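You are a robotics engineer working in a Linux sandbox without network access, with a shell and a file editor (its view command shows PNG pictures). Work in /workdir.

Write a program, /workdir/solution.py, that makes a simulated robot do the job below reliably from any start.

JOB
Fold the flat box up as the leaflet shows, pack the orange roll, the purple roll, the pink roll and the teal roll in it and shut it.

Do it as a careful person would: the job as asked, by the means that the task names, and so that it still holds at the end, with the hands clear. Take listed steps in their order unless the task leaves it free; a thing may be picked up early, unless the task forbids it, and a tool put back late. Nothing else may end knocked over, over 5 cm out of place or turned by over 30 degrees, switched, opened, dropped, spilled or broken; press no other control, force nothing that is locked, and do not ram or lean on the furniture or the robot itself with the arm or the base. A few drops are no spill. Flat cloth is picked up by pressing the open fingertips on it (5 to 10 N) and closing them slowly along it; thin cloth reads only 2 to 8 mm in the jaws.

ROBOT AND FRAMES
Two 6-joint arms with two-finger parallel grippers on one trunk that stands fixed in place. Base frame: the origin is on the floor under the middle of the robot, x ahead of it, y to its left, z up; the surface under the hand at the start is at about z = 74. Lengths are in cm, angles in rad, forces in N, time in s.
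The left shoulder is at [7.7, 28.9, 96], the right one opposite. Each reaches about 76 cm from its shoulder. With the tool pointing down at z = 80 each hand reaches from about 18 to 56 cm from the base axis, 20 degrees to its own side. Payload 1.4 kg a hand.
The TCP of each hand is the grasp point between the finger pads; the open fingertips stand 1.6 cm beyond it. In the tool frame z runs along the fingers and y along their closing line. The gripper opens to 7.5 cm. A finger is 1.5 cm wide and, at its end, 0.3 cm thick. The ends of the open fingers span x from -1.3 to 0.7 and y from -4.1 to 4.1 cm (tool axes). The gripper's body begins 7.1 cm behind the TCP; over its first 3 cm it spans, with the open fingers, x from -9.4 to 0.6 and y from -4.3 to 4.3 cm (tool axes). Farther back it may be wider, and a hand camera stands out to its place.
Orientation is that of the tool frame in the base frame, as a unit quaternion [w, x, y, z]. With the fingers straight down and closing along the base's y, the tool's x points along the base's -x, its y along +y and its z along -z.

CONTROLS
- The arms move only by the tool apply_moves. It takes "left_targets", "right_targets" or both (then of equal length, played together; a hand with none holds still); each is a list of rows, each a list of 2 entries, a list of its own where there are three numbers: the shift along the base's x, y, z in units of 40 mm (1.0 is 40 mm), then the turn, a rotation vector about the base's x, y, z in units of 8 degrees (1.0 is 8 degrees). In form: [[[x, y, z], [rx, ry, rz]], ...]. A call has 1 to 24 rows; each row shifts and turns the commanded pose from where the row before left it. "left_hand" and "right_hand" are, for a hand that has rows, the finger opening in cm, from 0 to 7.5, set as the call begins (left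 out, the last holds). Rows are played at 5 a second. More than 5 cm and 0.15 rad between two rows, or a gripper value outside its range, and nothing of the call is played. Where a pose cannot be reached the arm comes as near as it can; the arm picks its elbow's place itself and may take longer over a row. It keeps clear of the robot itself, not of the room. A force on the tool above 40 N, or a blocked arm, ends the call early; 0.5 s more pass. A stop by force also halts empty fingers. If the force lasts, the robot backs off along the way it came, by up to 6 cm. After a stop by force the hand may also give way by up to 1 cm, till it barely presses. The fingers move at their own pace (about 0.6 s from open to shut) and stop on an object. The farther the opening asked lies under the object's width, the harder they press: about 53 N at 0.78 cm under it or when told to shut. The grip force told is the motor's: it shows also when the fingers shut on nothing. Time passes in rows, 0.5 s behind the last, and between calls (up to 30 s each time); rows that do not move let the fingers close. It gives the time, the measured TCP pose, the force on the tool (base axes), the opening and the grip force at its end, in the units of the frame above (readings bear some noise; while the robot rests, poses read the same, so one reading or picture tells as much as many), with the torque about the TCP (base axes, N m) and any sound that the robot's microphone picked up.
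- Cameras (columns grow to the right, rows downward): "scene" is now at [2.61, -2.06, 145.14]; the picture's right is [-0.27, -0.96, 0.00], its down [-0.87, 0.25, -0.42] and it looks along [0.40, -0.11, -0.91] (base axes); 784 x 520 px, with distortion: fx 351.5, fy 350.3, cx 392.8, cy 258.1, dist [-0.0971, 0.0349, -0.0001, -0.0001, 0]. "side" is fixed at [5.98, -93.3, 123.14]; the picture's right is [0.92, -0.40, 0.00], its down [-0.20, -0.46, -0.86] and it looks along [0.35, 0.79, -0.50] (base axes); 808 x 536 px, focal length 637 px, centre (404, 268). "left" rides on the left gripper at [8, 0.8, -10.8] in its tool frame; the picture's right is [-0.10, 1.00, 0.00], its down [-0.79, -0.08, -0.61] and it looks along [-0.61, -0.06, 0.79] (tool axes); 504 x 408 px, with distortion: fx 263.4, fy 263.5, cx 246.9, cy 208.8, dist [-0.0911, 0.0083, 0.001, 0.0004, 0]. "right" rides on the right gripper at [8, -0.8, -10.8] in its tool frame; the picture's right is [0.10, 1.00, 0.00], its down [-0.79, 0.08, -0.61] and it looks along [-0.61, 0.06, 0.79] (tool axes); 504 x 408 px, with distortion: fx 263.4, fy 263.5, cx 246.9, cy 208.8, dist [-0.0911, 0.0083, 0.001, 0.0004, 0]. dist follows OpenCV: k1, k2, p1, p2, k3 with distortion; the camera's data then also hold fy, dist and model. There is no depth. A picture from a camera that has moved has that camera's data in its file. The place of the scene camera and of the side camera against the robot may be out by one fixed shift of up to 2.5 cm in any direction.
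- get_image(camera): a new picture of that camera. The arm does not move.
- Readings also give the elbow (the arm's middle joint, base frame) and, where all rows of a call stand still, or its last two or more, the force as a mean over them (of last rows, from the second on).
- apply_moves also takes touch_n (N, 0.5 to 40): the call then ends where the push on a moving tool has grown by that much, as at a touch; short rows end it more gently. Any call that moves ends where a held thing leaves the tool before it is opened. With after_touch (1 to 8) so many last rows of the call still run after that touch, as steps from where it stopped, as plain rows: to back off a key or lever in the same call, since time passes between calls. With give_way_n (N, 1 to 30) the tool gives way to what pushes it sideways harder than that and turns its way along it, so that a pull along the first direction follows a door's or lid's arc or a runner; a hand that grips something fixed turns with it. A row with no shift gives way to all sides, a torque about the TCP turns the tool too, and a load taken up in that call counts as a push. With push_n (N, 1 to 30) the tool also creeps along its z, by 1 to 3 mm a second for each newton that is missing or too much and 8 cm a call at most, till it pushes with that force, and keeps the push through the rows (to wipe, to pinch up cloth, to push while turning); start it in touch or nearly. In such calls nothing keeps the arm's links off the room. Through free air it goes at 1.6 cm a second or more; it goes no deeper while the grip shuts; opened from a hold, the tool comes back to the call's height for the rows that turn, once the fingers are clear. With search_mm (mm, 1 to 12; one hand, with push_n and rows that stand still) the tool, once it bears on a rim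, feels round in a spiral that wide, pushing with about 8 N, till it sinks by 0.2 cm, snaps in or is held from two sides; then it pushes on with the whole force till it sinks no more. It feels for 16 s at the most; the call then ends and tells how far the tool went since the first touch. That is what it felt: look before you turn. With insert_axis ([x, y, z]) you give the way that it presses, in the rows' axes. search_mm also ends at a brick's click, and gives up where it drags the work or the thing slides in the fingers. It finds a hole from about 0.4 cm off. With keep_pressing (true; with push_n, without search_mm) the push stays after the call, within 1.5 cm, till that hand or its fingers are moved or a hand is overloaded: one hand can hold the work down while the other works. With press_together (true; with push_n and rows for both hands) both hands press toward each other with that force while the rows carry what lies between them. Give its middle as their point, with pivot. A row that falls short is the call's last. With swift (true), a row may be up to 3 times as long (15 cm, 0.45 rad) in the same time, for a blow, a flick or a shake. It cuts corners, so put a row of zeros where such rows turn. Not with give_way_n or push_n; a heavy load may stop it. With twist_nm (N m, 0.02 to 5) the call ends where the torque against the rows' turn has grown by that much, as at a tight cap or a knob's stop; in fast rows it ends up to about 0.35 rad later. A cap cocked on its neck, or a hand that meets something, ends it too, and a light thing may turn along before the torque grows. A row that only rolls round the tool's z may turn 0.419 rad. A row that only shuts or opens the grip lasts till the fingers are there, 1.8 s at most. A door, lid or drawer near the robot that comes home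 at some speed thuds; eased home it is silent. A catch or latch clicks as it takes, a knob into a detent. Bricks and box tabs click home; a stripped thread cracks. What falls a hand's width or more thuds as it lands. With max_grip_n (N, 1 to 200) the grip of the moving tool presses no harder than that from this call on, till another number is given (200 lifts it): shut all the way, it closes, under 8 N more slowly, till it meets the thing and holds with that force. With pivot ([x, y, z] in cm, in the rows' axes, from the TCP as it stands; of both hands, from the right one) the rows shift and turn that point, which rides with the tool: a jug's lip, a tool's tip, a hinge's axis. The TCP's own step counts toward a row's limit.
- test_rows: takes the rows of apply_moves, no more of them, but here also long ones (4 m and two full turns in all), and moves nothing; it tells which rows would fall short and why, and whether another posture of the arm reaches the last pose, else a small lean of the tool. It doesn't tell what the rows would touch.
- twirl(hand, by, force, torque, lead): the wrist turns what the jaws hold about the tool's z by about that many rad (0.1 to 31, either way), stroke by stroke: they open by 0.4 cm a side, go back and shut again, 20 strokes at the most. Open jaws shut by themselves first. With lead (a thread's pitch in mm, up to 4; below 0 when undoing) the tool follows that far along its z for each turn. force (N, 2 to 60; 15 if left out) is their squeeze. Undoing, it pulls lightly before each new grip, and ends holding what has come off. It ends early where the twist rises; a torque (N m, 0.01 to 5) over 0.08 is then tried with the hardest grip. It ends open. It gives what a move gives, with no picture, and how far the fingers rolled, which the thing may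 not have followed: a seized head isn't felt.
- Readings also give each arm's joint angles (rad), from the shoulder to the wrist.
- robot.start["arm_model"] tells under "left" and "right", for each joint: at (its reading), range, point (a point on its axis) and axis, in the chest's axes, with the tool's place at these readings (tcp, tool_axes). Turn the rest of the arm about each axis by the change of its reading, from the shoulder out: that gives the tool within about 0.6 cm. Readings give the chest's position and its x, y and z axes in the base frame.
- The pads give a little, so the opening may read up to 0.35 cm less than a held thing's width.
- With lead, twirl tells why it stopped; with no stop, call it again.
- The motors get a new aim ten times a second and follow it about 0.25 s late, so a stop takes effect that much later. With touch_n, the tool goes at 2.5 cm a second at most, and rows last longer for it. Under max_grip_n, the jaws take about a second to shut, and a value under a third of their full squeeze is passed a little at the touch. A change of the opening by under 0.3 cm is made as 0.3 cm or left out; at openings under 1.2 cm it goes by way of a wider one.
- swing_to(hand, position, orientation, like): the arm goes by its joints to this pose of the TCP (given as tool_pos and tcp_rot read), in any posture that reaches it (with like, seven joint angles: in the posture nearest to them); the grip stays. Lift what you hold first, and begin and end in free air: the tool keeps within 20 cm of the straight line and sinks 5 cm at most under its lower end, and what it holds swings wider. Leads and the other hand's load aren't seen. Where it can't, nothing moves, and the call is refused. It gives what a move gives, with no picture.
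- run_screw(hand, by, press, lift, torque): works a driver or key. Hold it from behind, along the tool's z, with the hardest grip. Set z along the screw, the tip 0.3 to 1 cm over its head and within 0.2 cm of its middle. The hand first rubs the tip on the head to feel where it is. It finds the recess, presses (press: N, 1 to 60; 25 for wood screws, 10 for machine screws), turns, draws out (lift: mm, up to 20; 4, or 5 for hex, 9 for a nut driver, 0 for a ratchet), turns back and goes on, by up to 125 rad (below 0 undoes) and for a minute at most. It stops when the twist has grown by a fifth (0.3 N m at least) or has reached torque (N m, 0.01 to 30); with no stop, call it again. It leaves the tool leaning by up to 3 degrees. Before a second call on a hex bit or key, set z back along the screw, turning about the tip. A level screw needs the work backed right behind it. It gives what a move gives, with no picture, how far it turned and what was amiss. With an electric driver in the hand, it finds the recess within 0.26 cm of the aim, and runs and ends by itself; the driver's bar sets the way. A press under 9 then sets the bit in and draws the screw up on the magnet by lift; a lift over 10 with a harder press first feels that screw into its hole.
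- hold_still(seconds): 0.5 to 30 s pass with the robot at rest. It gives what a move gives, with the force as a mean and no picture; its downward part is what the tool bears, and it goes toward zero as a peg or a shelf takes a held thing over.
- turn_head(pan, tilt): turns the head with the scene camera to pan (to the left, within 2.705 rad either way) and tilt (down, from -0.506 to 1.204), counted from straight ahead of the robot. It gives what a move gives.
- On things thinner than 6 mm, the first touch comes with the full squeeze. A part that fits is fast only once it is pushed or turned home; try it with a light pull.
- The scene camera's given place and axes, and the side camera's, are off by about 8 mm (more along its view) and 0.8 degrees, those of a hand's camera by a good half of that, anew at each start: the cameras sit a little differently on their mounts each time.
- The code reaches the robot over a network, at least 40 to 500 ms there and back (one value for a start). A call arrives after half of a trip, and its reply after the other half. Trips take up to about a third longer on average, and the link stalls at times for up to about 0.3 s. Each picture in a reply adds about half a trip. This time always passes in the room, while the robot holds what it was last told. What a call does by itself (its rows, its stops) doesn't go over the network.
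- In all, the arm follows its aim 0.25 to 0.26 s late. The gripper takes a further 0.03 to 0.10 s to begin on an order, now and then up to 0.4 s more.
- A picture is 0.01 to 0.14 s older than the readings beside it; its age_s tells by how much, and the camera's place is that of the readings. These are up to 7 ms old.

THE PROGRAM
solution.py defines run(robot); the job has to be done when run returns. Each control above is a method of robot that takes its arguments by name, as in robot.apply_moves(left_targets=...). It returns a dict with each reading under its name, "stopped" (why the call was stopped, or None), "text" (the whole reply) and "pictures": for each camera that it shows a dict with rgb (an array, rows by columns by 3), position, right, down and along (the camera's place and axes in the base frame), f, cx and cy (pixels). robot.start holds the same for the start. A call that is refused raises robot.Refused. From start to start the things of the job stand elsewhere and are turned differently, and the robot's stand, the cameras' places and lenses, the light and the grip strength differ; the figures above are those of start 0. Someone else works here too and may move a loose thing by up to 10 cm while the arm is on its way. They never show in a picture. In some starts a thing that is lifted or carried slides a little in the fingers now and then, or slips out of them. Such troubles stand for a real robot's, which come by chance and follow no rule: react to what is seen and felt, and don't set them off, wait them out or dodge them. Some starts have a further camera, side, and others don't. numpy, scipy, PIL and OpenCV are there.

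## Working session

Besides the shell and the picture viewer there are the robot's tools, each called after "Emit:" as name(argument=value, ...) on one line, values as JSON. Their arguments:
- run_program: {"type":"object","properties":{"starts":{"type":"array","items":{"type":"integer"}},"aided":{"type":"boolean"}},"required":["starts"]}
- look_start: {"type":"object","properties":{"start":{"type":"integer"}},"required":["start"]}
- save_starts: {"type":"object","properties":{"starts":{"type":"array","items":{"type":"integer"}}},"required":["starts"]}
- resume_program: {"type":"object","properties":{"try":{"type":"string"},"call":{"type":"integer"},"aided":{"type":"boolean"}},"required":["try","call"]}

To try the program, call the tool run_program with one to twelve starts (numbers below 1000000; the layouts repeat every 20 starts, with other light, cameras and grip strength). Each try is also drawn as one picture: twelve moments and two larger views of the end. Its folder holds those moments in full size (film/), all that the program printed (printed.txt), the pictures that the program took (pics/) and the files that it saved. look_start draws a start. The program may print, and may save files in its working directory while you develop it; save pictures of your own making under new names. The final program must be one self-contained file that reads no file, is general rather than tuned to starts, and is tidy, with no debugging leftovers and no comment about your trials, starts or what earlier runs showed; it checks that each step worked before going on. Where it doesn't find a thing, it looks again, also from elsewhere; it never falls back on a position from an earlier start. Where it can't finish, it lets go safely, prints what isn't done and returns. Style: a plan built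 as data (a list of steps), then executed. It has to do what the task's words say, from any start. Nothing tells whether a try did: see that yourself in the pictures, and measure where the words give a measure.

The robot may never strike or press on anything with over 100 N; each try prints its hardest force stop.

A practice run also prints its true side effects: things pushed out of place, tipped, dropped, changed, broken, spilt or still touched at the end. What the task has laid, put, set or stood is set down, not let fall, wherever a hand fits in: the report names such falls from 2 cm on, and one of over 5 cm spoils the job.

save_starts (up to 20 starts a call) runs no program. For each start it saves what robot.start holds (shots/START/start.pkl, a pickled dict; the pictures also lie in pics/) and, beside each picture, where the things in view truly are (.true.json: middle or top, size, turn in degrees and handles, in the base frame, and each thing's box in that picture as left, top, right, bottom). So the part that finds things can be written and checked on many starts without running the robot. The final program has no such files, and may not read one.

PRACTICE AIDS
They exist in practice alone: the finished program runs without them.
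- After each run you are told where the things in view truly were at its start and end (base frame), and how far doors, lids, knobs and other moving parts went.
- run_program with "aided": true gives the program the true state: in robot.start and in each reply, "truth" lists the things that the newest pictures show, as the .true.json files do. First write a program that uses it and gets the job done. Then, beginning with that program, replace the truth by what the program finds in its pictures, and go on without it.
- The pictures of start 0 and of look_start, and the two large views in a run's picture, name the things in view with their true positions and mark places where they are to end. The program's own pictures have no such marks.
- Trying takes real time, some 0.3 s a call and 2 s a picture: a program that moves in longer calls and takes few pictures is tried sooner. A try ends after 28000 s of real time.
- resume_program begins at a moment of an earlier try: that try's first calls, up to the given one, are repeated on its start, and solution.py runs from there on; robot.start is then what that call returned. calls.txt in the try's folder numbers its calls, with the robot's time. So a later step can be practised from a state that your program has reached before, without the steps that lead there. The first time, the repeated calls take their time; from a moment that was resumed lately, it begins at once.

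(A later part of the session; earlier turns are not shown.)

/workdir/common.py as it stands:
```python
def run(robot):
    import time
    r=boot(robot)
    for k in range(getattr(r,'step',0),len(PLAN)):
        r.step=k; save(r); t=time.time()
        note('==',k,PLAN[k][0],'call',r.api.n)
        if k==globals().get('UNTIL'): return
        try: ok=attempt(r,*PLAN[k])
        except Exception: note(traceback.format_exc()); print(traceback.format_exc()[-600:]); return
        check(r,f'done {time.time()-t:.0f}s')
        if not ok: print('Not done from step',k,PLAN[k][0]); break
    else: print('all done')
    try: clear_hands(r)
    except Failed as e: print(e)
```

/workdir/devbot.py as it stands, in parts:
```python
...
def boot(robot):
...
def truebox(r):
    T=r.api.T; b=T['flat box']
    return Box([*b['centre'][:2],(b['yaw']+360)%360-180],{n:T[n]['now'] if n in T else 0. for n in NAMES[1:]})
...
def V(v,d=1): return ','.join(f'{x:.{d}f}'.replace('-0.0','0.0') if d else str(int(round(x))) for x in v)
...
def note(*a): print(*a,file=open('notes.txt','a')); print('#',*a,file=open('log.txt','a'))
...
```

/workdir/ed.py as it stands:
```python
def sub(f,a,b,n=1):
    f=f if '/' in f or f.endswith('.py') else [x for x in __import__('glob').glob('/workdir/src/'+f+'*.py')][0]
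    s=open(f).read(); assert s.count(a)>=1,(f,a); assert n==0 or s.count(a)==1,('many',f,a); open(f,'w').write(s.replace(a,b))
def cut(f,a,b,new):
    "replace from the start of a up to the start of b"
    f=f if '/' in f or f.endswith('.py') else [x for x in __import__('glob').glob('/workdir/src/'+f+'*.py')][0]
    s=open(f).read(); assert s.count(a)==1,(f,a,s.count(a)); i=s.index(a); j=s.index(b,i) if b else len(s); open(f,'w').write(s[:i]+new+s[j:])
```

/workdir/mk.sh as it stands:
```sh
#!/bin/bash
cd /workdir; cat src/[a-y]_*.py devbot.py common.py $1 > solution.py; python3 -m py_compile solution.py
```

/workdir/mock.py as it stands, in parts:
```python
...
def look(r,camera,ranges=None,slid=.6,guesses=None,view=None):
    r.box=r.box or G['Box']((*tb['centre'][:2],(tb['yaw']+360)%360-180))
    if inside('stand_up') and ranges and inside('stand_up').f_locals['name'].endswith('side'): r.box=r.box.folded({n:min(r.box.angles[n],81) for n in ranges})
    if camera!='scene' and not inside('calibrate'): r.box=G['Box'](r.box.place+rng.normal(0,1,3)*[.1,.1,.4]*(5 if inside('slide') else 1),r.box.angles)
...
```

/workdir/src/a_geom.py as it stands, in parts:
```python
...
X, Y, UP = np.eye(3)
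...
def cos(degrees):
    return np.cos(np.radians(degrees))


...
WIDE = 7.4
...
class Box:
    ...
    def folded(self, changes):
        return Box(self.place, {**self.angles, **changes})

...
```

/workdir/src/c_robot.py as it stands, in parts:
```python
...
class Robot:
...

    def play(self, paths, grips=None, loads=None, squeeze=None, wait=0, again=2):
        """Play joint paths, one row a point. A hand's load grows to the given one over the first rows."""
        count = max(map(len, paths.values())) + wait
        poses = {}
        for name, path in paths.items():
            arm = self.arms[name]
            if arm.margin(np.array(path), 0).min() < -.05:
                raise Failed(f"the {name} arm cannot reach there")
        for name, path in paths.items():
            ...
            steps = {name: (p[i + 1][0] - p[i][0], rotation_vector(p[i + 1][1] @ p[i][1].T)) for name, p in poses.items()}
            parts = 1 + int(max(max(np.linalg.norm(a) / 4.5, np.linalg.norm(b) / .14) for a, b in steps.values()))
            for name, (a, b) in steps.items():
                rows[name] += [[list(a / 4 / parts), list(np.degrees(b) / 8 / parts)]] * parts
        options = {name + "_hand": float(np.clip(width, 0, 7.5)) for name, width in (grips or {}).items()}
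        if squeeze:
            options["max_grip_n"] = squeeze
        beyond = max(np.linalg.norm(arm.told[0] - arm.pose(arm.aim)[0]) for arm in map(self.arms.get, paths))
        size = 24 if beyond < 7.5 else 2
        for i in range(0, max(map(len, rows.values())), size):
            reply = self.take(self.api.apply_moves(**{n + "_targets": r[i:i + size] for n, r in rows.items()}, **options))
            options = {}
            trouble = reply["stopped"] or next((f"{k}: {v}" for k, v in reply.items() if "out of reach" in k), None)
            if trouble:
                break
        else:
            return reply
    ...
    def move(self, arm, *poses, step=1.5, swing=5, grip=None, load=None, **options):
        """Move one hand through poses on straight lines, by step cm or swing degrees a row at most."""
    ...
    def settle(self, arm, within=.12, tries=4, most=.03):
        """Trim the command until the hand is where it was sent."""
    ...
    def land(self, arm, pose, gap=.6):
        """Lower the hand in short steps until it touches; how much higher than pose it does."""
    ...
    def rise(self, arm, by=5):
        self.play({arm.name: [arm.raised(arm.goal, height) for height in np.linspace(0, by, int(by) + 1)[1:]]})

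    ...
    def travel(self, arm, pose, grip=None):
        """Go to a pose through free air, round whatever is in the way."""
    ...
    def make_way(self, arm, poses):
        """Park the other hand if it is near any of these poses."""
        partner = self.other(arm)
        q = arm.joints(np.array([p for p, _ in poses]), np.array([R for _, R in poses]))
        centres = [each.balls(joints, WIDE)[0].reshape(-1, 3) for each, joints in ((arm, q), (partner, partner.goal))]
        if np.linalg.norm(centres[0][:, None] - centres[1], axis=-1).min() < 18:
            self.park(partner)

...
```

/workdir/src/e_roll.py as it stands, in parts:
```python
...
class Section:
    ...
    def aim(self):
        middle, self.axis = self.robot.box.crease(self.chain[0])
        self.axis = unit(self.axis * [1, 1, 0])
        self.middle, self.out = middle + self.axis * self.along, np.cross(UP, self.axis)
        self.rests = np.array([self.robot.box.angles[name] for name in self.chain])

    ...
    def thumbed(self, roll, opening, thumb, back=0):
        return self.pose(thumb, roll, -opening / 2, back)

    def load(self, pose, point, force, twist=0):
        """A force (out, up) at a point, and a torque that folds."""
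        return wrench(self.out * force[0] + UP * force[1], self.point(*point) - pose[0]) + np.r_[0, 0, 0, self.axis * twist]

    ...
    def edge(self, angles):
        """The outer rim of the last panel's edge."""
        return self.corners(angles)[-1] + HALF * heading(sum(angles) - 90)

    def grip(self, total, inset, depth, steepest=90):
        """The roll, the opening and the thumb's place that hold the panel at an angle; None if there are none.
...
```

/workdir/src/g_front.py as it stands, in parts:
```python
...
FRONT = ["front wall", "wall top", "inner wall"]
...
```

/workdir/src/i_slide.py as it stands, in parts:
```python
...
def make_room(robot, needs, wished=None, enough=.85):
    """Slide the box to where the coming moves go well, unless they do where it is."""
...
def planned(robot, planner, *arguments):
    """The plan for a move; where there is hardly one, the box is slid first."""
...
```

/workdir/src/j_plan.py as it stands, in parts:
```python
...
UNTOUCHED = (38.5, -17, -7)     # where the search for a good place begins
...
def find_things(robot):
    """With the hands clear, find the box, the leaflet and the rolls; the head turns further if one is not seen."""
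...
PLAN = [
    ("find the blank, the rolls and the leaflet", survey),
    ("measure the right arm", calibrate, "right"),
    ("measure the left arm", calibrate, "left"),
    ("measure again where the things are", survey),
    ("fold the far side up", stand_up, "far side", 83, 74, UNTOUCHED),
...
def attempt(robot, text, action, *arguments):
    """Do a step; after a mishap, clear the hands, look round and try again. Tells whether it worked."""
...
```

```bash
cd /workdir; grep -h -E "TEST|FAILED" runs/100_start*/notes.txt | cut -c6-330
```

```text
far side r S4.5 in5 b0 P22 rest 0 B43,-21,7 3.3 -4.0 | -4:-0 o6.24 g6 F5,18 c-1.7 | 2:5 o6.24 g6 F7,17 c-3.7 | 6:-0 o6.07 g0 F6,16 c-2.8 | 10:0 o4.32 g0 F5,14 c-1.9
near side r S12 in4 b1 P22 rest 5 B43,-21,7 2.7 -4.6 | -4:1 o7.06 g13 F7,26 c-3.9 | 1:8 o7.03 g12 F5,26 c-4.4 | 5:15 o7.00 g10 F6,27 c-4.5 | 9:21 o6.90 g15 F6,27 c-4.0 | 12:5 o6.57 g0 F5,25 c-3.1 | 17:5 o6.17 g0 F6,25 c-2.8 | 21:5 o5.74 g0 F5,26 c-2.4
inner wall r S7 in4 b0 P22 rest 0 0 B43,-21,7 1.5 -4.2 | -4:0+-0 o6.80 g6 F4,21 c-3.2 | 2:3+2 o6.80 g6 F5,22 c-3.6 | 6:6+5 o6.77 g4 F5,20 c-3.9 | 9:10+9 o6.70 g4 F6,21 c-3.7 | 13:13+11 o6.63 g4 F5,20 c-3.7 | 17:0+0 o4.95 g0 F4,19 c-2.2
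far wing r S4.5 in5 b0 P22 rest 1 B43,-21,7 3.5 -0.2 -4.0 | -4:0 o6.63 g7 F7,16 c-3.5 | 1:5 o6.63 g5 F7,15 c-4.3 | 4:1 o4.79 g0 F4,17 c-2.2
near wing r S12 in4 b1 P22 rest 0 B43,-21,7 -4.0 | -4:0 o6.27 g0 F6,25 c-3.3 | 1:4 o6.20 g12 F6,25 c-3.9 | 4:11 o6.17 g11 F6,24 c-4.5 | 7:0 o5.91 g0 F7,25 c-3.2 | 11:0 o5.54 g0 F5,25 c-2.7 | 15:0 o5.15 g0 F5,24 c-2.3 | 19:0 o4.75 g0 F6,24 c-2.1
flap r S7 in4 b0 P22 rest 0 B43,-21,7 2.7 -4.0 | -4:0 o6.80 g6 F5,20 c-3.4 | 1:4 o6.80 g7 F5,20 c-4.2 | 4:10 o6.77 g5 F6,21 c-4.2 | 7:0 o5.28 g0 F4,20 c-2.2
far side r S12 in4 b1 P22 rest 0 B39,-10,-7 -3.8 | -4:0 o6.24 g0 F4,21 c-2.7 | 2:0 o5.92 g0 F6,20 c-2.8 | 6:0 o5.56 g0 F5,20 c-2.3 | 11:0 o5.20 g0 F7,18 c-2.2 | 16:0 o4.84 g0 F6,16 c-1.6 | 22:0 o4.48 g0 F6,13 c-0.9 | 29:0 o4.08 g0 F6,11 c-0.9
near side r S7 in4 b0 P22 rest 0 B39,-10,-7 2.5 -4.4 | -4:0 o6.52 g7 F5,24 c-3.9 | 1:5 o6.52 g6 F5,23 c-4.5 | 5:11 o6.48 g4 F7,24 c-5.0 | 9:0 o4.92 g0 F4,23 c-2.9
inner wall r S4.5 in5 b0 P22 rest 0 -0 B38,-16,-7 1.3 -3.9 | -4:0+0 o6.56 g5 F7,20 c-3.1 | 2:3+2 o6.56 g4 F7,21 c-3.3 | 6:6+6 o6.08 g7 F7,27 c-2.8 | 11:10+9 o6.00 g4 F7,20 c-3.0 | 15:0+-0 o5.28 g0 F6,16 c-1.8 b-0.5 | 22:0+-0 o1.16 g0 F4,13 c-0.5 b-0.3
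far wing r S12 in4 b1 P22 rest 4 B38,-16,-7 3.7 -3.7 | -4:0 o6.80 g14 F6,22 c-3.2 | 1:7 o6.80 g13 F6,22 c-4.0 | 4:14 o6.76 g10 F6,22 c-4.2 | 7:20 o6.72 g8 F7,22 c-4.1 | 10:4 o6.24 g0 F6,20 c-2.4 | 13:4 o5.88 g0 F5,17 c-2.1 | 17:4 o5.52 g0 F5,15 c-2.1
near wing r S7 in4 b0 P22 rest 1 B38,-16,-7 2.6 2.4 -5.0 | -4:1 o7.20 g11 F6,23 c-4.8 | 1:9 o7.20 g10 F7,25 c-5.2 | 3:16 o7.16 g7 F6,25 c-5.4 | 6:1 o4.84 g0 F3,21 c-3.1
flap r S4.5 in5 b0 P22 rest 1 B38,-16,-7 3.1 -4.1 | -4:0 o7.12 g3 F4,23 c-1.7 | 1:5 o6.72 g23 F5,22 c-3.6 | 4:11 o6.72 g5 F6,21 c-4.1 | 7:5 o6.60 g0 F6,21 c-3.1 | 10:1 o4.80 g0 F5,20 c-1.9
far side r S12 in4 b1 P22 rest 0 B32,-15,23 2.9 3.4 -1.2 | -4:1 o7.08 g10 F5,20 c-3.1 | 1:8 o7.05 g8 F6,20 c-4.5 | 5:0 o6.58 g0 F5,19 c-2.8 | 9:0 o6.21 g0 F6,17 c-2.8 | 14:0 o5.86 g0 F5,14 c-2.3 | 19:0 o5.39 g0 F7,11 c-1.6 | 24:0 o4.93 g0 F6,10 c-1.4 b-0.3
near side r S7 in4 b0 P22 rest 0 B38,-16,-1 3.0 -4.1 | -4:0 o6.93 g5 F5,23 c-3.8 | 1:6 o6.93 g5 F6,25 c-4.2 | 5:0 o4.23 g0 F3,23 c-2.1
inner wall r S4.5 in5 b0 P22 rest 4 -1 B38,-16,0 2.9 -4.0 | -4:0+0 o6.55 g7 F5,19 c-3.2 | 2:3+2 o6.55 g6 F7,20 c-3.5 | 6:6+5 o6.50 g5 F6,20 c-3.4 | 10:10+8 o6.47 g3 F7,20 c-3.4 | 14:13+12 o6.21 g9 F6,19 c-3.0 | 19:17+14 o6.12 g5 F7,18 c-2.7 | 23:4+-1 o4.67 g0 F3,14 c-2.6 b-0.4
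far wing r S12 in4 b1 P22 rest 0 B38,-16,0 3.1 3.5 -4.2 | -4:1 o7.02 g10 F5,20 c-3.7 | 1:8 o6.99 g8 F6,19 c-4.5 | 4:0 o6.81 g0 F5,20 c-3.0 | 7:0 o6.47 g0 F5,19 c-2.9 | 10:0 o6.09 g0 F6,17 c-2.7 | 13:0 o5.74 g0 F6,15 c-1.9 | 17:0 o5.37 g0 F6,13 c-1.9
near wing r S7 in4 b0 P22 rest 1 B38,-16,-1 -4.2 | -4:0 o6.35 g7 F7,23 c-3.7 | 1:5 o6.35 g7 F5,21 c-4.4 | 4:1 o5.86 g0 F5,21 c-3.2 | 8:1 o3.86 g0 F5,20 c-2.2
flap r S4.5 in5 b0 P22 rest 5 B38,-16,-1 3.0 -4.1 | -4:0 o6.81 g2 F4,20 c-1.7 | 1:5 o6.32 g14 F6,20 c-3.7 | 4:12 o6.00 g12 F7,20 c-3.4 | 7:18 o5.71 g7 F7,20 c-3.4 | 11:5 o5.51 g0 F7,19 c-2.2 | 15:5 o2.15 g0 F4,18 c-1.2
far side r S4.5 in5 b0 P22 rest 0 B44,-13,10 3.1 -3.0 | -4:0 o6.57 g6 F7,18 c-3.1 | 1:6 o6.57 g6 F7,18 c-3.9 | 5:1 o6.45 g0 F6,17 c-2.0 | 10:0 o4.70 g0 F5,15 c-1.6
near side r S12 in4 b1 P22 rest 0 B44,-13,10 -4.2 | -4:0 o6.41 g11 F6,26 c-3.5 | 1:5 o6.38 g11 F6,25 c-4.1 | 5:0 o6.13 g0 F5,25 c-3.2 | 10:0 o5.75 g0 F5,25 c-2.9 | 15:0 o5.38 g0 F5,24 c-2.6 | 20:0 o4.96 g0 F5,24 c-2.0 | 26:0 o4.54 g0 F5,25 c-1.7
inner wall r S7 in4 b0 P22 rest 2 -1 B44,-13,10 -1.0 -4.3 | -4:0+0 o6.38 g9 F5,21 c-3.3 | 2:3+3 o6.38 g8 F5,21 c-3.9 | 6:6+5 o6.34 g6 F5,21 c-3.6 | 10:10+9 o6.10 g11 F5,20 c-3.4 | 15:13+12 o6.03 g7 F5,22 c-3.1 | 19:2+-1 o5.47 g0 F6,20 c-2.2 b-0.2 | 25:2+-1 o0.03 g0 F1,15 c0.2
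far wing r S4.5 in5 b0 P22 rest 0 B44,-13,10 3.3 3.2 3.4 3.4 3.5 -3.9 | -4:0 o6.47 g4 F5,15 c-0.1 | 1:0 o3.86 g5 F2,16 c0.1
near wing r S12 in4 b1 P22 rest 1 B44,-13,10 2.9 -4.4 | -4:1 o6.68 g9 F7,27 c-3.7 | 1:7 o6.66 g8 F6,25 c-4.5 | 4:14 o6.61 g14 F6,26 c-4.3 | 7:1 o6.27 g0 F5,26 c-3.1 | 10:1 o5.78 g0 F5,25 c-2.8 | 14:1 o5.39 g0 F4,25 c-2.5 | 18:1 o4.98 g0 F5,25 c-2.2
flap r S7 in4 b0 P22 rest 1 B44,-13,10 -0.7 -4.0 | -4:0 o6.51 g6 F4,21 c-3.2 | 1:5 o6.50 g5 F5,23 c-3.6 | 4:12 o6.45 g6 F5,22 c-3.7 | 7:1 o6.29 g0 F6,21 c-2.8 | 10:1 o4.20 g0 F4,20 c-1.8
```

```bash
cd /workdir
cat > e44.py <<'E'
RESUME=""
def bearing(cut): return cut.arm.felt[3:]@cut.axis/max(cut.arm.felt[2],5)
def fold2(robot,chain,S,totals,swing,bound,inward=3,P=22):
    cut=planned(robot,plan_thumb,chain); arm=cut.arm; width=cut.widths.sum()
    inset=WIDE-.5-cut.edge(cut.rests)[0]; depth=max(cut.edge(cut.rests)[1],0)
    roll,opening,thumb=cut.grip(cut.rests.sum(),inset,depth); extra=-2
    robot.make_way(arm,[cut.thumbed(roll,WIDE,thumb,7),cut.thumbed(cut.steepest,opening,thumb)])
    robot.travel(arm,cut.thumbed(roll+extra,WIDE,thumb,7),WIDE)
    robot.look(arm.name); cut.aim()
    robot.move(arm,cut.thumbed(roll+extra,WIDE,thumb,1.2),step=1,wait=1); robot.settle(arm,.25)
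    cut.middle+=UP*robot.land(arm,cut.thumbed(roll+extra,WIDE,thumb))
    def stand(share,wait):
        down=cut.thumbed(roll+extra,WIDE,thumb); robot.move(arm,down,load=cut.load(down,thumb,(0,-P*share)),wait=wait)
    for share in(.5,1): stand(share,3)
    out=[f'{bearing(cut):.1f}']; way=np.sign(bearing(cut))
    while bearing(cut)*way>0 and abs(extra+2)<6:
        extra+=way; stand(1,1); out.append(f'{bearing(cut):.1f}')
    extra-=way>0
    down=cut.thumbed(roll+extra,opening,thumb)
    robot.move(arm,down,load=cut.load(down,thumb,(-inward,-P)),grip=opening-bound,squeeze=S,wait=3)
    b0=truebox(robot).place
    def say(roll):
        t=truebox(robot); out.append(f'| {roll:.0f}:{"+".join("%.0f"%t.angles[n] for n in chain)} o{arm.opening:.2f} g{arm.squeeze:.0f} F{arm.felt[:3]@cut.out:.0f},{arm.felt[2]:.0f} c{bearing(cut):.1f}'+(f' b{(t.place-b0)[:2]@cut.out[:2]:.1f}' if np.abs(t.place-b0)[:2].max()>.15 else ''))
    say(roll); squash=.015*S; end=opening-bound
    inset+=np.clip(arm.opening+squash-opening,-.8,.3); reached=0
    for total in totals:
        if total<cut.rests.sum()+5: continue
        g=cut.grip(total,inset,depth,cut.steepest)
        if not g: break
        roll,opening,thumb=g; goal=cut.thumbed(roll+extra+.5,opening,thumb)
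        try: robot.move(arm,goal,swing=swing,load=cut.load(goal,thumb,(-inward,-P),25),size=24)
        except Stopped: break
        say(roll); wider=arm.opening+squash-opening
        if arm.opening<end+.1 or inset<.3: break
        if wider<0: inset+=wider/cos(roll); cut.middle+=cut.out*wider/cos(roll)
        reached=total
    robot.move(arm,grip=arm.opening+.5,load=.5*arm.load,wait=3); robot.move(arm,load=.05*arm.load,wait=3); robot.rise(arm)
    t=truebox(robot); r0=cut.rests.sum(); robot.box=robot.box.folded({n:t.angles[n] for n in chain})
    note('TEST',chain[-1],f'S{S} {totals[0]}..{totals[-1]} from {r0:.0f}','rest',*("%.0f"%t.angles[n] for n in chain),'B'+V(t.place,0),*out)
VARS=[(20,(12,45),6.5,2),(14,(12,45),6.5,2),(20,(45,),6.5,2)]
SEC=[(6,(15,25,35,45),3.5,2.5),(9,(15,45),6.5,2.5)]
def run(robot):
    r=boot(robot)
    for k in range(3): attempt(r,*PLAN[k])
    k=int(abs(truebox(r).place[0]*10)); j=k
    for i,chain in enumerate([['far side'],['near side'],FRONT[1:],['far wing'],['near wing'],['flap']]):
        try:
            make_room(r,[({},plan_thumb,chain)],UNTOUCHED)
            fold2(r,chain,*VARS[(i+k)%3])
            if 1<sum(r.box.angles[n] for n in chain)<13: j+=1; fold2(r,chain,*SEC[j%2])
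        except Failed as e: note('FAILED',e); find_things(r)
E
python3 - <<'E'
from ed import *
sub('c_robot','squeeze=None, wait=0, again=2):','squeeze=None, wait=0, again=2, size=None):')
sub('c_robot','size = 24 if beyond < 7.5 else 2','size = size or (24 if beyond < 7.5 else 2)')
E
./mk.sh e44.py
```

```text
(no output)
```

Emit:
run_program(starts=[4,9,18,17], aided=true)

```text
start 4: the program ran to its end; ended at 396 s after 217 calls; force stops 0; side effects: none; picture: runs/101_start4/film.png
truly, at the start (base frame, cm): flat box middle [32.6, -15.0, 74.1], turned -157.0 degrees; orange roll middle [31.0, 20.2, 75.5], turned -141.0 degrees; flat box inside top [32.6, -15.2, 74.3], turned -157.0 degrees; purple roll middle [30.8, 11.6, 75.5], turned -106.0 degrees; pink roll middle [39.6, 20.1, 75.5], turned -71.0 degrees; teal roll middle [39.4, 11.5, 75.5], turned -36.0 degrees; label roll tray middle [35.2, 15.8, 74.6], turned -91.0 degrees; flat box inner wall middle [26.6, -1.1, 74.1], turned to 0.0 degrees (shut 90.0, open 0.0); flat box front wall middle [28.4, -5.3, 74.1], turned to -0.0 degrees (shut 90.0, open 0.0); flat box wall top middle [27.5, -3.1, 74.1], turned to 0.0 degrees (shut 90.0, open 0.0); flat box right front ear middle [19.1, -9.1, 74.1], turned to 0.0 degrees (shut 90.0, open 0.0); flat box left front ear middle [37.7, -1.2, 74.1], turned to 0.0 degrees (shut 90.0, open 0.0); flat box right side middle [23.3, -19.0, 74.1], turned to 0.0 degrees (shut 90.0, open 0.0); flat box left side middle [41.9, -11.1, 74.1], turned to 0.0 degrees (shut 90.0, open 0.0); flat box back wall middle [36.7, -24.8, 74.1], turned to -0.0 degrees (shut 90.0, open 0.0); flat box right back ear middle [27.4, -28.7, 74.1], turned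 to 0.0 degrees (shut 90.0, open 0.0)
truly, at the end (base frame, cm): flat box middle [36.8, -17.4, 74.2], turned 180.0 degrees; orange roll middle [31.0, 20.2, 75.5], turned -141.0 degrees; flat box inside top [36.8, -17.5, 74.3], turned 180.0 degrees; purple roll middle [30.8, 11.6, 75.5], turned -106.0 degrees; pink roll middle [39.6, 20.1, 75.5], turned -71.0 degrees; teal roll middle [39.4, 11.5, 75.5], turned -36.0 degrees; flat box lid flap middle [36.7, -47.7, 74.6], turned to 17.5 degrees (shut 90.0, open 0.0); flat box lid middle [36.7, -38.1, 74.1], turned to 0.0 degrees (shut 90.0, open 0.0); flat box right lid wing middle [27.5, -38.3, 74.2], turned to 0.1 degrees (shut 90.0, open 0.0); flat box left lid wing middle [45.9, -38.4, 74.2], turned to 0.1 degrees (shut 90.0, open 0.0); flat box back wall middle [36.8, -28.0, 74.2], turned to -0.0 degrees (shut 90.0, open 0.0); flat box right back ear middle [26.8, -27.9, 74.7], turned to 0.1 degrees (shut 90.0, open 0.0); flat box left back ear middle [46.8, -27.9, 74.2], turned to 0.0 degrees (shut 90.0, open 0.0); flat box right side middle [26.8, -17.3, 74.7], turned to 17.7 degrees (shut 90.0, open 0.0); flat box left side middle [46.9, -17.4, 74.2], turned to 0.5 degrees (shut 90.0, open 0.0); label roll tray middle [35.2, 15.8, 74.6], turned -91.0 degrees
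truly, parts that move: flat box inner wall turns from 90 (shut) to 0 (open) degrees: 0 at the start, -1 to 12.1 on the way, -0.6 at the end; flat box front wall turns from 90 (shut) to 0 (open) degrees: -0 at the start, -0 to 0.1 on the way, 0 at the end; flat box wall top turns from 90 (shut) to 0 (open) degrees: 0 at the start, -0.1 to 22.3 on the way, 6.3 at the end; flat box right front ear turns from 90 (shut) to 0 (open) degrees: 0 at the start, 0 to 0 on the way, 0 at the end; flat box left front ear turns from 90 (shut) to 0 (open) degrees: 0 at the start, 0 to 0 on the way, -0 at the end; flat box right side turns from 90 (shut) to 0 (open) degrees: 0 at the start, 0 to 44.2 on the way, 17.7 at the end; flat box left side turns from 90 (shut) to 0 (open) degrees: 0 at the start, 0 to 0.6 on the way, 0.5 at the end; flat box back wall turns from 90 (shut) to 0 (open) degrees: -0 at the start, -0.1 to -0 on the way, -0 at the end

start 9: the program ran to its end; ended at 290 s after 162 calls; force stops 0; side effects: none; picture: runs/101_start9/film.png
truly, at the start (base frame, cm): flat box middle [43.9, -13.4, 74.1], turned -170.0 degrees; orange roll middle [41.6, 24.7, 75.5], turned -147.0 degrees; flat box inside top [43.9, -13.5, 74.3], turned -170.0 degrees; purple roll middle [40.5, 16.2, 75.5], turned -112.0 degrees; pink roll middle [50.1, 23.7, 75.5], turned -77.0 degrees; teal roll middle [49.1, 15.1, 75.5], turned -42.0 degrees; flat box right front ear middle [32.1, -4.5, 74.1], turned to 0.0 degrees (shut 90.0, open 0.0); flat box right side middle [33.9, -15.1, 74.1], turned to 0.0 degrees (shut 90.0, open 0.0); flat box front wall middle [42.1, -2.9, 74.1], turned to -0.0 degrees (shut 90.0, open 0.0); flat box wall top middle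 [41.7, -0.6, 74.1], turned to 0.0 degrees (shut 90.0, open 0.0); flat box inner wall middle [41.3, 1.6, 74.1], turned to 0.0 degrees (shut 90.0, open 0.0); label roll tray middle [45.3, 19.9, 74.6], turned -97.0 degrees; flat box right back ear middle [35.7, -25.5, 74.1], turned to 0.0 degrees (shut 90.0, open 0.0); flat box left front ear middle [52.0, -1.1, 74.1], turned to 0.0 degrees (shut 90.0, open 0.0); flat box back wall middle [45.7, -23.8, 74.1], turned to -0.0 degrees (shut 90.0, open 0.0); flat box left side middle [53.9, -11.7, 74.1], turned to 0.0 degrees (shut 90.0, open 0.0)
truly, at the end (base frame, cm): flat box middle [42.8, -14.5, 74.2], turned -170.0 degrees; orange roll middle [41.6, 24.7, 75.5], turned -147.0 degrees; flat box inside top [42.8, -14.7, 74.3], turned -170.0 degrees; purple roll middle [40.5, 16.2, 75.5], turned -112.0 degrees; pink roll middle [50.1, 23.7, 75.5], turned -77.0 degrees; teal roll middle [49.1, 15.1, 75.5], turned -42.0 degrees; flat box lid flap middle [47.9, -44.4, 74.6], turned to 15.4 degrees (shut 90.0, open 0.0); flat box lid middle [46.3, -35.0, 74.1], turned to 0.0 degrees (shut 90.0, open 0.0); flat box right lid wing middle [37.4, -36.8, 74.6], turned to 15.7 degrees (shut 90.0, open 0.0); flat box left lid wing middle [55.4, -33.7, 74.2], turned to 0.1 degrees (shut 90.0, open 0.0); flat box back wall middle [44.6, -25.0, 74.2], turned to -0.0 degrees (shut 90.0, open 0.0); flat box right back ear middle [34.7, -26.6, 74.6], turned to 0.0 degrees (shut 90.0, open 0.0); flat box left back ear middle [54.5, -23.2, 74.2], turned to 0.0 degrees (shut 90.0, open 0.0); flat box right side middle [32.9, -16.2, 74.6], turned to 14.7 degrees (shut 90.0, open 0.0); flat box left side middle [52.8, -12.8, 74.2], turned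 to 0.6 degrees (shut 90.0, open 0.0); door lever middle [13.9, 67.2, 102.1], turned to -0.0 degrees (shut 0.0, open 40.0)
truly, parts that move: flat box right front ear turns from 90 (shut) to 0 (open) degrees: 0 at the start, 0 to 0 on the way, 0 at the end; flat box right side turns from 90 (shut) to 0 (open) degrees: 0 at the start, 0 to 14.7 on the way, 14.7 at the end; flat box front wall turns from 90 (shut) to 0 (open) degrees: -0 at the start, -0 to 0.1 on the way, 0 at the end; flat box wall top turns from 90 (shut) to 0 (open) degrees: 0 at the start, 0 to 25.9 on the way, 7.3 at the end; flat box inner wall turns from 90 (shut) to 0 (open) degrees: 0 at the start, -0.3 to 16.1 on the way, 1.5 at the end; flat box right back ear turns from 90 (shut) to 0 (open) degrees: 0 at the start, 0 to 0 on the way, 0 at the end; flat box left front ear turns from 90 (shut) to 0 (open) degrees: 0 at the start, 0 to 0.1 on the way, 0.1 at the end; flat box back wall turns from 90 (shut) to 0 (open) degrees: -0 at the start, -0.1 to -0 on the way, -0 at the end

start 18: the program ran to its end; ended at 340 s after 202 calls; force stops 0; side effects: none; picture: runs/101_start18/film.png
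truly, at the start (base frame, cm): flat box middle [39.5, -10.4, 74.1], turned 173.0 degrees; orange roll middle [35.6, 22.7, 75.5], turned -141.0 degrees; flat box inside top [39.4, -10.5, 74.3], turned 173.0 degrees; purple roll middle [35.4, 14.1, 75.5], turned -106.0 degrees; pink roll middle [44.2, 22.6, 75.5], turned -71.0 degrees; teal roll middle [44.0, 14.0, 75.5], turned -36.0 degrees; flat box right side middle [29.4, -9.2, 74.1], turned to 0.0 degrees (shut 90.0, open 0.0); flat box right front ear middle [30.7, 1.5, 74.1], turned to 0.0 degrees (shut 90.0, open 0.0); label roll tray middle [39.8, 18.4, 74.6], turned -91.0 degrees; flat box right back ear middle [28.2, -19.7, 74.1], turned to 0.0 degrees (shut 90.0, open 0.0); flat box front wall middle [40.7, 0.2, 74.1], turned to -0.0 degrees (shut 90.0, open 0.0); flat box wall top middle [40.9, 2.5, 74.1], turned to 0.0 degrees (shut 90.0, open 0.0); flat box back wall middle [38.2, -20.9, 74.1], turned to -0.0 degrees (shut 90.0, open 0.0); flat box inner wall middle [41.2, 4.7, 74.1], turned to 0.0 degrees (shut 90.0, open 0.0); flat box right lid wing middle [27.9, -30.2, 74.1], turned to 0.0 degrees (shut 90.0, open 0.0); flat box left side middle [49.5, -11.5, 74.1], turned to 0.0 degrees (shut 90.0, open 0.0)
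truly, at the end (base frame, cm): flat box middle [37.9, -15.6, 74.2], turned 173.0 degrees; orange roll middle [35.6, 22.7, 75.5], turned -141.0 degrees; flat box inside top [37.9, -15.8, 74.3], turned 173.0 degrees; purple roll middle [35.4, 14.1, 75.5], turned -106.0 degrees; pink roll middle [44.2, 22.6, 75.5], turned -71.0 degrees; teal roll middle [44.0, 14.0, 75.5], turned -36.0 degrees; flat box lid flap middle [34.3, -45.7, 74.6], turned to 18.7 degrees (shut 90.0, open 0.0); flat box lid middle [35.5, -36.2, 74.1], turned to 0.0 degrees (shut 90.0, open 0.0); flat box left lid wing middle [44.5, -37.5, 74.4], turned to 10.3 degrees (shut 90.0, open 0.0); flat box right lid wing middle [26.4, -35.4, 74.6], turned to 18.2 degrees (shut 90.0, open 0.0); flat box back wall middle [36.6, -26.2, 74.2], turned to -0.0 degrees (shut 90.0, open 0.0); flat box left back ear middle [46.6, -27.3, 74.6], turned to 0.0 degrees (shut 90.0, open 0.0); flat box right back ear middle [26.7, -24.9, 74.7], turned to 0.0 degrees (shut 90.0, open 0.0); flat box left side middle [47.9, -16.8, 74.6], turned to 14.3 degrees (shut 90.0, open 0.0); flat box right side middle [27.9, -14.4, 74.7], turned to 16.5 degrees (shut 90.0, open 0.0); label roll tray middle [39.8, 18.4, 74.6], turned -91.0 degrees
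truly, parts that move: flat box right side turns from 90 (shut) to 0 (open) degrees: 0 at the start, 0 to 41.1 on the way, 16.5 at the end; flat box right front ear turns from 90 (shut) to 0 (open) degrees: 0 at the start, 0 to 0 on the way, -0 at the end; flat box right back ear turns from 90 (shut) to 0 (open) degrees: 0 at the start, 0 to 0 on the way, 0 at the end; flat box front wall turns from 90 (shut) to 0 (open) degrees: -0 at the start, -0 to -0 on the way, 0 at the end; flat box wall top turns from 90 (shut) to 0 (open) degrees: 0 at the start, 0 to 27.7 on the way, 8.5 at the end; flat box back wall turns from 90 (shut) to 0 (open) degrees: -0 at the start, -0.1 to -0 on the way, -0 at the end; flat box inner wall turns from 90 (shut) to 0 (open) degrees: 0 at the start, -1 to 13.6 on the way, -0.2 at the end; flat box right lid wing turns from 90 (shut) to 0 (open) degrees: 0 at the start, 0 to 44 on the way, 18.2 at the end

start 17: the program ran to its end; ended at 262 s after 150 calls; force stops 0; side effects: none; picture: runs/101_start17/film.png
truly, at the start (base frame, cm): flat box middle [43.0, -21.0, 74.1], turned -173.0 degrees; orange roll middle [40.7, 11.8, 75.5], turned -140.0 degrees; flat box inside top [43.0, -21.2, 74.3], turned -173.0 degrees; purple roll middle [40.7, 3.2, 75.5], turned -105.0 degrees; pink roll middle [49.3, 11.8, 75.5], turned -70.0 degrees; teal roll middle [49.3, 3.2, 75.5], turned -35.0 degrees; door lever middle [13.9, 57.2, 102.1], turned to -0.0 degrees (shut 0.0, open 40.0); flat box right side middle [32.9, -22.3, 74.1], turned to 0.0 degrees (shut 90.0, open 0.0); flat box right front ear middle [31.6, -11.6, 74.1], turned to 0.0 degrees (shut 90.0, open 0.0); flat box front wall middle [41.7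, -10.5, 74.1], turned to -0.0 degrees (shut 90.0, open 0.0); flat box right back ear middle [34.3, -32.7, 74.1], turned to 0.0 degrees (shut 90.0, open 0.0); flat box wall top middle [41.4, -8.2, 74.1], turned to 0.0 degrees (shut 90.0, open 0.0); flat box inner wall middle [41.1, -6.0, 74.1], turned to 0.0 degrees (shut 90.0, open 0.0); flat box back wall middle [44.3, -31.6, 74.1], turned to -0.0 degrees (shut 90.0, open 0.0); flat box left side middle [53.0, -19.8, 74.1], turned to 0.0 degrees (shut 90.0, open 0.0); flat box left front ear middle [51.7, -9.1, 74.1], turned to 0.0 degrees (shut 90.0, open 0.0)
truly, at the end (base frame, cm): flat box middle [41.7, -21.6, 74.2], turned -173.0 degrees; orange roll middle [40.7, 11.8, 75.5], turned -140.0 degrees; flat box inside top [41.7, -21.8, 74.3], turned -173.0 degrees; purple roll middle [40.7, 3.2, 75.5], turned -105.0 degrees; pink roll middle [49.3, 11.8, 75.5], turned -70.0 degrees; teal roll middle [49.3, 3.2, 75.5], turned -35.0 degrees; flat box lid flap middle [45.4, -51.7, 74.5], turned to 14.2 degrees (shut 90.0, open 0.0); flat box lid middle [44.2, -42.1, 74.1], turned to 0.0 degrees (shut 90.0, open 0.0); flat box right lid wing middle [35.2, -43.5, 74.2], turned to 0.1 degrees (shut 90.0, open 0.0); flat box left lid wing middle [53.4, -41.3, 74.2], turned to 0.3 degrees (shut 90.0, open 0.0); flat box back wall middle [43.0, -32.1, 74.2], turned to -0.0 degrees (shut 90.0, open 0.0); flat box right back ear middle [33.1, -33.3, 74.7], turned to 0.0 degrees (shut 90.0, open 0.0); flat box left back ear middle [53.0, -30.8, 74.2], turned to 0.0 degrees (shut 90.0, open 0.0); door lever middle [13.9, 57.2, 102.1], turned to -0.0 degrees (shut 0.0, open 40.0); flat box right side middle [31.7, -22.8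, 74.7], turned to 16.8 degrees (shut 90.0, open 0.0); flat box left side middle [51.7, -20.3, 74.2], turned to 0.1 degrees (shut 90.0, open 0.0)
truly, parts that move: door lever turns from 0 (shut) to 40 (open) degrees: -0 at the start, -0 to -0 on the way, -0 at the end; flat box right side turns from 90 (shut) to 0 (open) degrees: 0 at the start, 0 to 42.8 on the way, 16.8 at the end; flat box right front ear turns from 90 (shut) to 0 (open) degrees: 0 at the start, 0 to 0 on the way, 0 at the end; flat box front wall turns from 90 (shut) to 0 (open) degrees: -0 at the start, -0 to -0 on the way, 0 at the end; flat box right back ear turns from 90 (shut) to 0 (open) degrees: 0 at the start, 0 to 0 on the way, 0 at the end; flat box wall top turns from 90 (shut) to 0 (open) degrees: 0 at the start, 0 to 16.2 on the way, 1.7 at the end; flat box inner wall turns from 90 (shut) to 0 (open) degrees: 0 at the start, 0 to 24.6 on the way, 6.3 at the end; flat box back wall turns from 90 (shut) to 0 (open) degrees: -0 at the start, -0.1 to -0 on the way, -0 at the end
```

```bash
cd /workdir; grep -h -E "TEST|FAILED|STOP" runs/101_start*/notes.txt | cut -c6-300
```

```text
far side S14 12..45 from 0 rest 0 B42,-21,7 2.9 3.3 3.6 -3.9 | -2:0 o6.47 g12 F1,22 c-0.5 | 4:12 o6.44 g9 F5,18 c-4.4 | 23:0 o4.75 g0 F2,13 c-1.9 b-0.8
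near side S20 45..45 from 0 rest 17 B42,-21,7 2.5 -1.7 | -2:0 o6.60 g15 F-0,25 c-0.9 | 22:43 o5.78 g8 F4,22 c-2.5
inner wall S20 12..45 from 0 rest 1 4 B42,-22,8 3.1 -1.6 | -2:0+0 o6.57 g14 F2,22 c-1.0 | 4:5+4 o6.47 g16 F3,20 c-3.2 | 24:16+22 o5.81 g7 F7,15 c-2.2
inner wall S9 15..45 from 5 rest 2 6 B42,-22,8 0.5 -4.1 | -1:1+5 o6.86 g13 F1,24 c-0.4 | 4:5+9 o6.80 g10 F5,22 c-3.7 | 21:16+25 o6.11 g8 F5,22 c-2.2
far wing S14 12..45 from 0 rest 0 B42,-22,7 3.1 3.2 2.7 -3.9 | -2:-0 o7.03 g9 F-0,24 c0.6 | 3:0 o5.68 g0 F3,20 c-2.9 | 20:0 o4.95 g0 F4,14 c-1.8 b-0.3
near wing S20 45..45 from 0 rest 0 B42,-22,7 2.6 -1.9 | -2:0 o6.60 g15 F1,24 c-0.8 | 17:0 o5.38 g0 F4,24 c-2.6
flap S20 12..45 from 0 rest 14 B42,-22,7 2.7 -3.8 | -2:0 o6.53 g16 F2,24 c-0.8 | 3:8 o6.50 g15 F5,20 c-3.5 | 17:39 o6.07 g9 F6,19 c-2.4
far side S20 45..45 from 0 rest 14 B39,-10,-6 3.3 4.0 -3.9 | -2:0 o6.40 g16 F-1,24 c-0.2 | 23:14 o5.48 g0 F4,16 c-1.8 b-0.4
near side S20 12..45 from 0 rest 17 B39,-10,-6 2.6 -4.4 | -2:0 o6.56 g17 F0,26 c-0.8 | 4:9 o6.48 g16 F5,24 c-4.6 | 23:41 o5.64 g11 F4,23 c-2.4
inner wall S14 12..45 from 0 rest 6 -1 B38,-15,-7 3.0 -3.9 | -2:0+-0 o6.88 g9 F0,24 c0.9 | 4:6+5 o6.84 g16 F4,20 c-3.4 | 23:6+-1 o5.32 g0 F5,17 c-1.8 b-0.2
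inner wall S6 15..45 from 5 rest 8 -0 B38,-16,-6 0.5 -4.2 | -1:6+-1 o6.60 g4 F0,25 c0.2 | 5:12+4 o6.36 g10 F5,20 c-3.1 | 11:17+8 o6.28 g6 F5,21 c-2.9 | 17:22+12 o5.92 g7 F6,20 c-3.0 | 24:28+14 o5.48 g4 F6,17 c-2.4 b-0.3
far wing S20 45..45 from 0 rest 8 B38,-16,-7 3.5 3.8 -3.7 | -2:0 o6.20 g17 F1,26 c-0.1 | 18:8 o5.16 g0 F2,15 c-3.5
far wing S9 15..45 from 8 rest 10 B38,-16,-7 3.8 -4.2 | -1:8 o6.52 g17 F1,26 c-1.0 | 2:16 o6.36 g10 F5,22 c-3.0 | 15:10 o4.60 g0 F4,17 c-1.5
near wing S20 12..45 from 0 rest 18 B38,-16,-7 2.4 2.8 -4.9 | -2:0 o6.56 g15 F1,25 c-0.9 | 3:12 o6.44 g17 F4,22 c-5.0 | 17:44 o5.68 g11 F5,23 c-2.2
flap S14 12..45 from 0 rest 11 B38,-16,-7 3.0 -4.0 | -2:0 o6.72 g10 F2,23 c0.2 | 3:9 o6.68 g8 F4,22 c-3.9 | 17:11 o5.00 g0 F3,17 c-2.4
flap S6 15..45 from 11 rest 19 B38,-16,-7 0.9 -4.2 | -1:11 o7.12 g6 F2,25 c-0.9 | 5:26 o6.48 g13 F3,21 c-2.9 | 9:35 o6.16 g4 F5,22 c-3.3 | 14:46 o5.76 g4 F5,20 c-2.8 b-0.2
far side S20 45..45 from 0 rest 1 B31,-16,25 3.2 3.2 3.5 -4.1 | -2:0 o6.53 g16 F1,24 c-1.1 | 23:1 o4.81 g0 F3,13 c-1.9 b-1.5
near side S20 12..45 from 0 rest 2 B37,-16,0 3.0 -4.1 | -2:0 o6.61 g18 F-0,27 c-1.0 | 4:11 o6.55 g17 F5,25 c-4.4 | 22:2 o4.93 g0 F3,23 c-2.1
near side S9 15..45 from 2 rest 18 B37,-16,0 1.1 -4.3 | -1:2 o6.96 g7 F4,26 c-3.3 | 5:14 o6.87 g12 F5,25 c-4.2 | 22:44 o6.38 g8 F5,25 c-3.1
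inner wall S14 12..45 from 0 rest 5 -1 B37,-16,1 3.0 0.4 -4.0 | -2:0+-0 o6.55 g11 F1,24 c0.2 | 4:5+4 o6.50 g8 F6,20 c-3.6 | 24:5+-1 o4.99 g0 F4,18 c-1.9
inner wall S6 15..45 from 4 rest 6 -1 B37,-17,1 2.3 -4.0 | -1:6+-1 o6.35 g6 F2,24 c-1.1 | 5:11+3 o6.32 g5 F5,20 c-3.3 | 11:16+6 o6.26 g2 F5,20 c-3.2 | 17:19+9 o5.60 g5 F5,19 c-2.6 b-0.3 | 25:22+12 o4.90 g7 F6,18 c-2.0 b-0.7
far wing S20 45..45 from 0 rest 0 B37,-17,0 3.3 3.5 2.3 -4.0 | -2:0 o6.53 g16 F1,24 c-0.9 | 17:0 o4.99 g0 F4,14 c-1.7 b-0.2
near wing S20 12..45 from 0 rest 0 B37,-17,0 2.5 -1.8 | -2:0 o6.70 g16 F1,24 c-0.9 | 3:12 o6.64 g18 F5,22 c-4.7 | 17:0 o4.81 g0 F3,21 c-2.2
flap S14 12..45 from 0 rest 9 B37,-17,0 2.5 -3.9 | -2:0 o6.38 g9 F0,21 c0.0 | 3:7 o6.35 g7 F4,20 c-3.6 | 18:9 o5.10 g0 F4,17 c-2.0
flap S9 15..45 from 9 rest 18 B37,-17,0 2.4 -4.3 | -1:10 o6.70 g5 F0,24 c0.8 | 1:16 o6.47 g13 F3,22 c-3.4 | 14:43 o5.77 g8 F3,19 c-2.1
far side S14 12..45 from 0 rest 1 B43,-14,10 3.5 3.2 3.4 -4.4 | -2:0 o6.89 g13 F-1,18 c-1.5 | 4:13 o6.83 g10 F5,17 c-4.7 | 22:1 o4.84 g0 F3,13 c-2.2 b-0.7
near side S20 45..45 from 0 rest 15 B43,-14,10 -4.1 2.9 | -2:0 o6.10 g20 F4,26 c-3.2 | 24:15 o5.00 g0 F5,22 c-2.1 b-0.2
inner wall S20 12..45 from 0 rest 2 -0 B43,-14,10 1.7 -4.1 | -2:0+-0 o6.48 g17 F3,26 c-1.4 | 4:5+5 o6.44 g16 F4,21 c-3.3 | 24:2+-0 o4.79 g0 F4,18 c-2.1 b-0.2
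inner wall S6 15..45 from 2 rest 7 2 B43,-14,10 -0.3 1.1 | -1:3+-0 o7.01 g6 F3,20 c-3.3 | 6:9+5 o6.97 g4 F5,22 c-4.0 | 11:13+10 o6.50 g9 F4,22 c-3.4 | 18:18+15 o5.96 g9 F5,19 c-2.5 b-0.2 | 25:26+16 o5.56 g7 F6,20 c-2.2 b-0.3
far wing S14 12..45 from 0 rest 0 B43,-14,10 2.6 3.1 -4.0 | -2:0 o6.36 g11 F-1,20 c-0.3 | 3:11 o6.30 g15 F6,19 c-4.4 | 18:0 o4.86 g0 F5,13 c-2.0 b-0.2
near wing S20 45..45 from 0 rest 16 B43,-14,10 2.7 -0.9 | -2:0 o6.01 g16 F-0,25 c-0.9 | 19:41 o5.45 g11 F4,26 c-2.4
flap S20 12..45 from 0 rest 15 B43,-14,10 0.4 -4.2 | -2:0 o6.06 g19 F1,27 c-1.0 | 3:9 o6.03 g17 F5,21 c-3.4 | 18:38 o5.15 g6 F5,20 c-2.0 b-0.2
```

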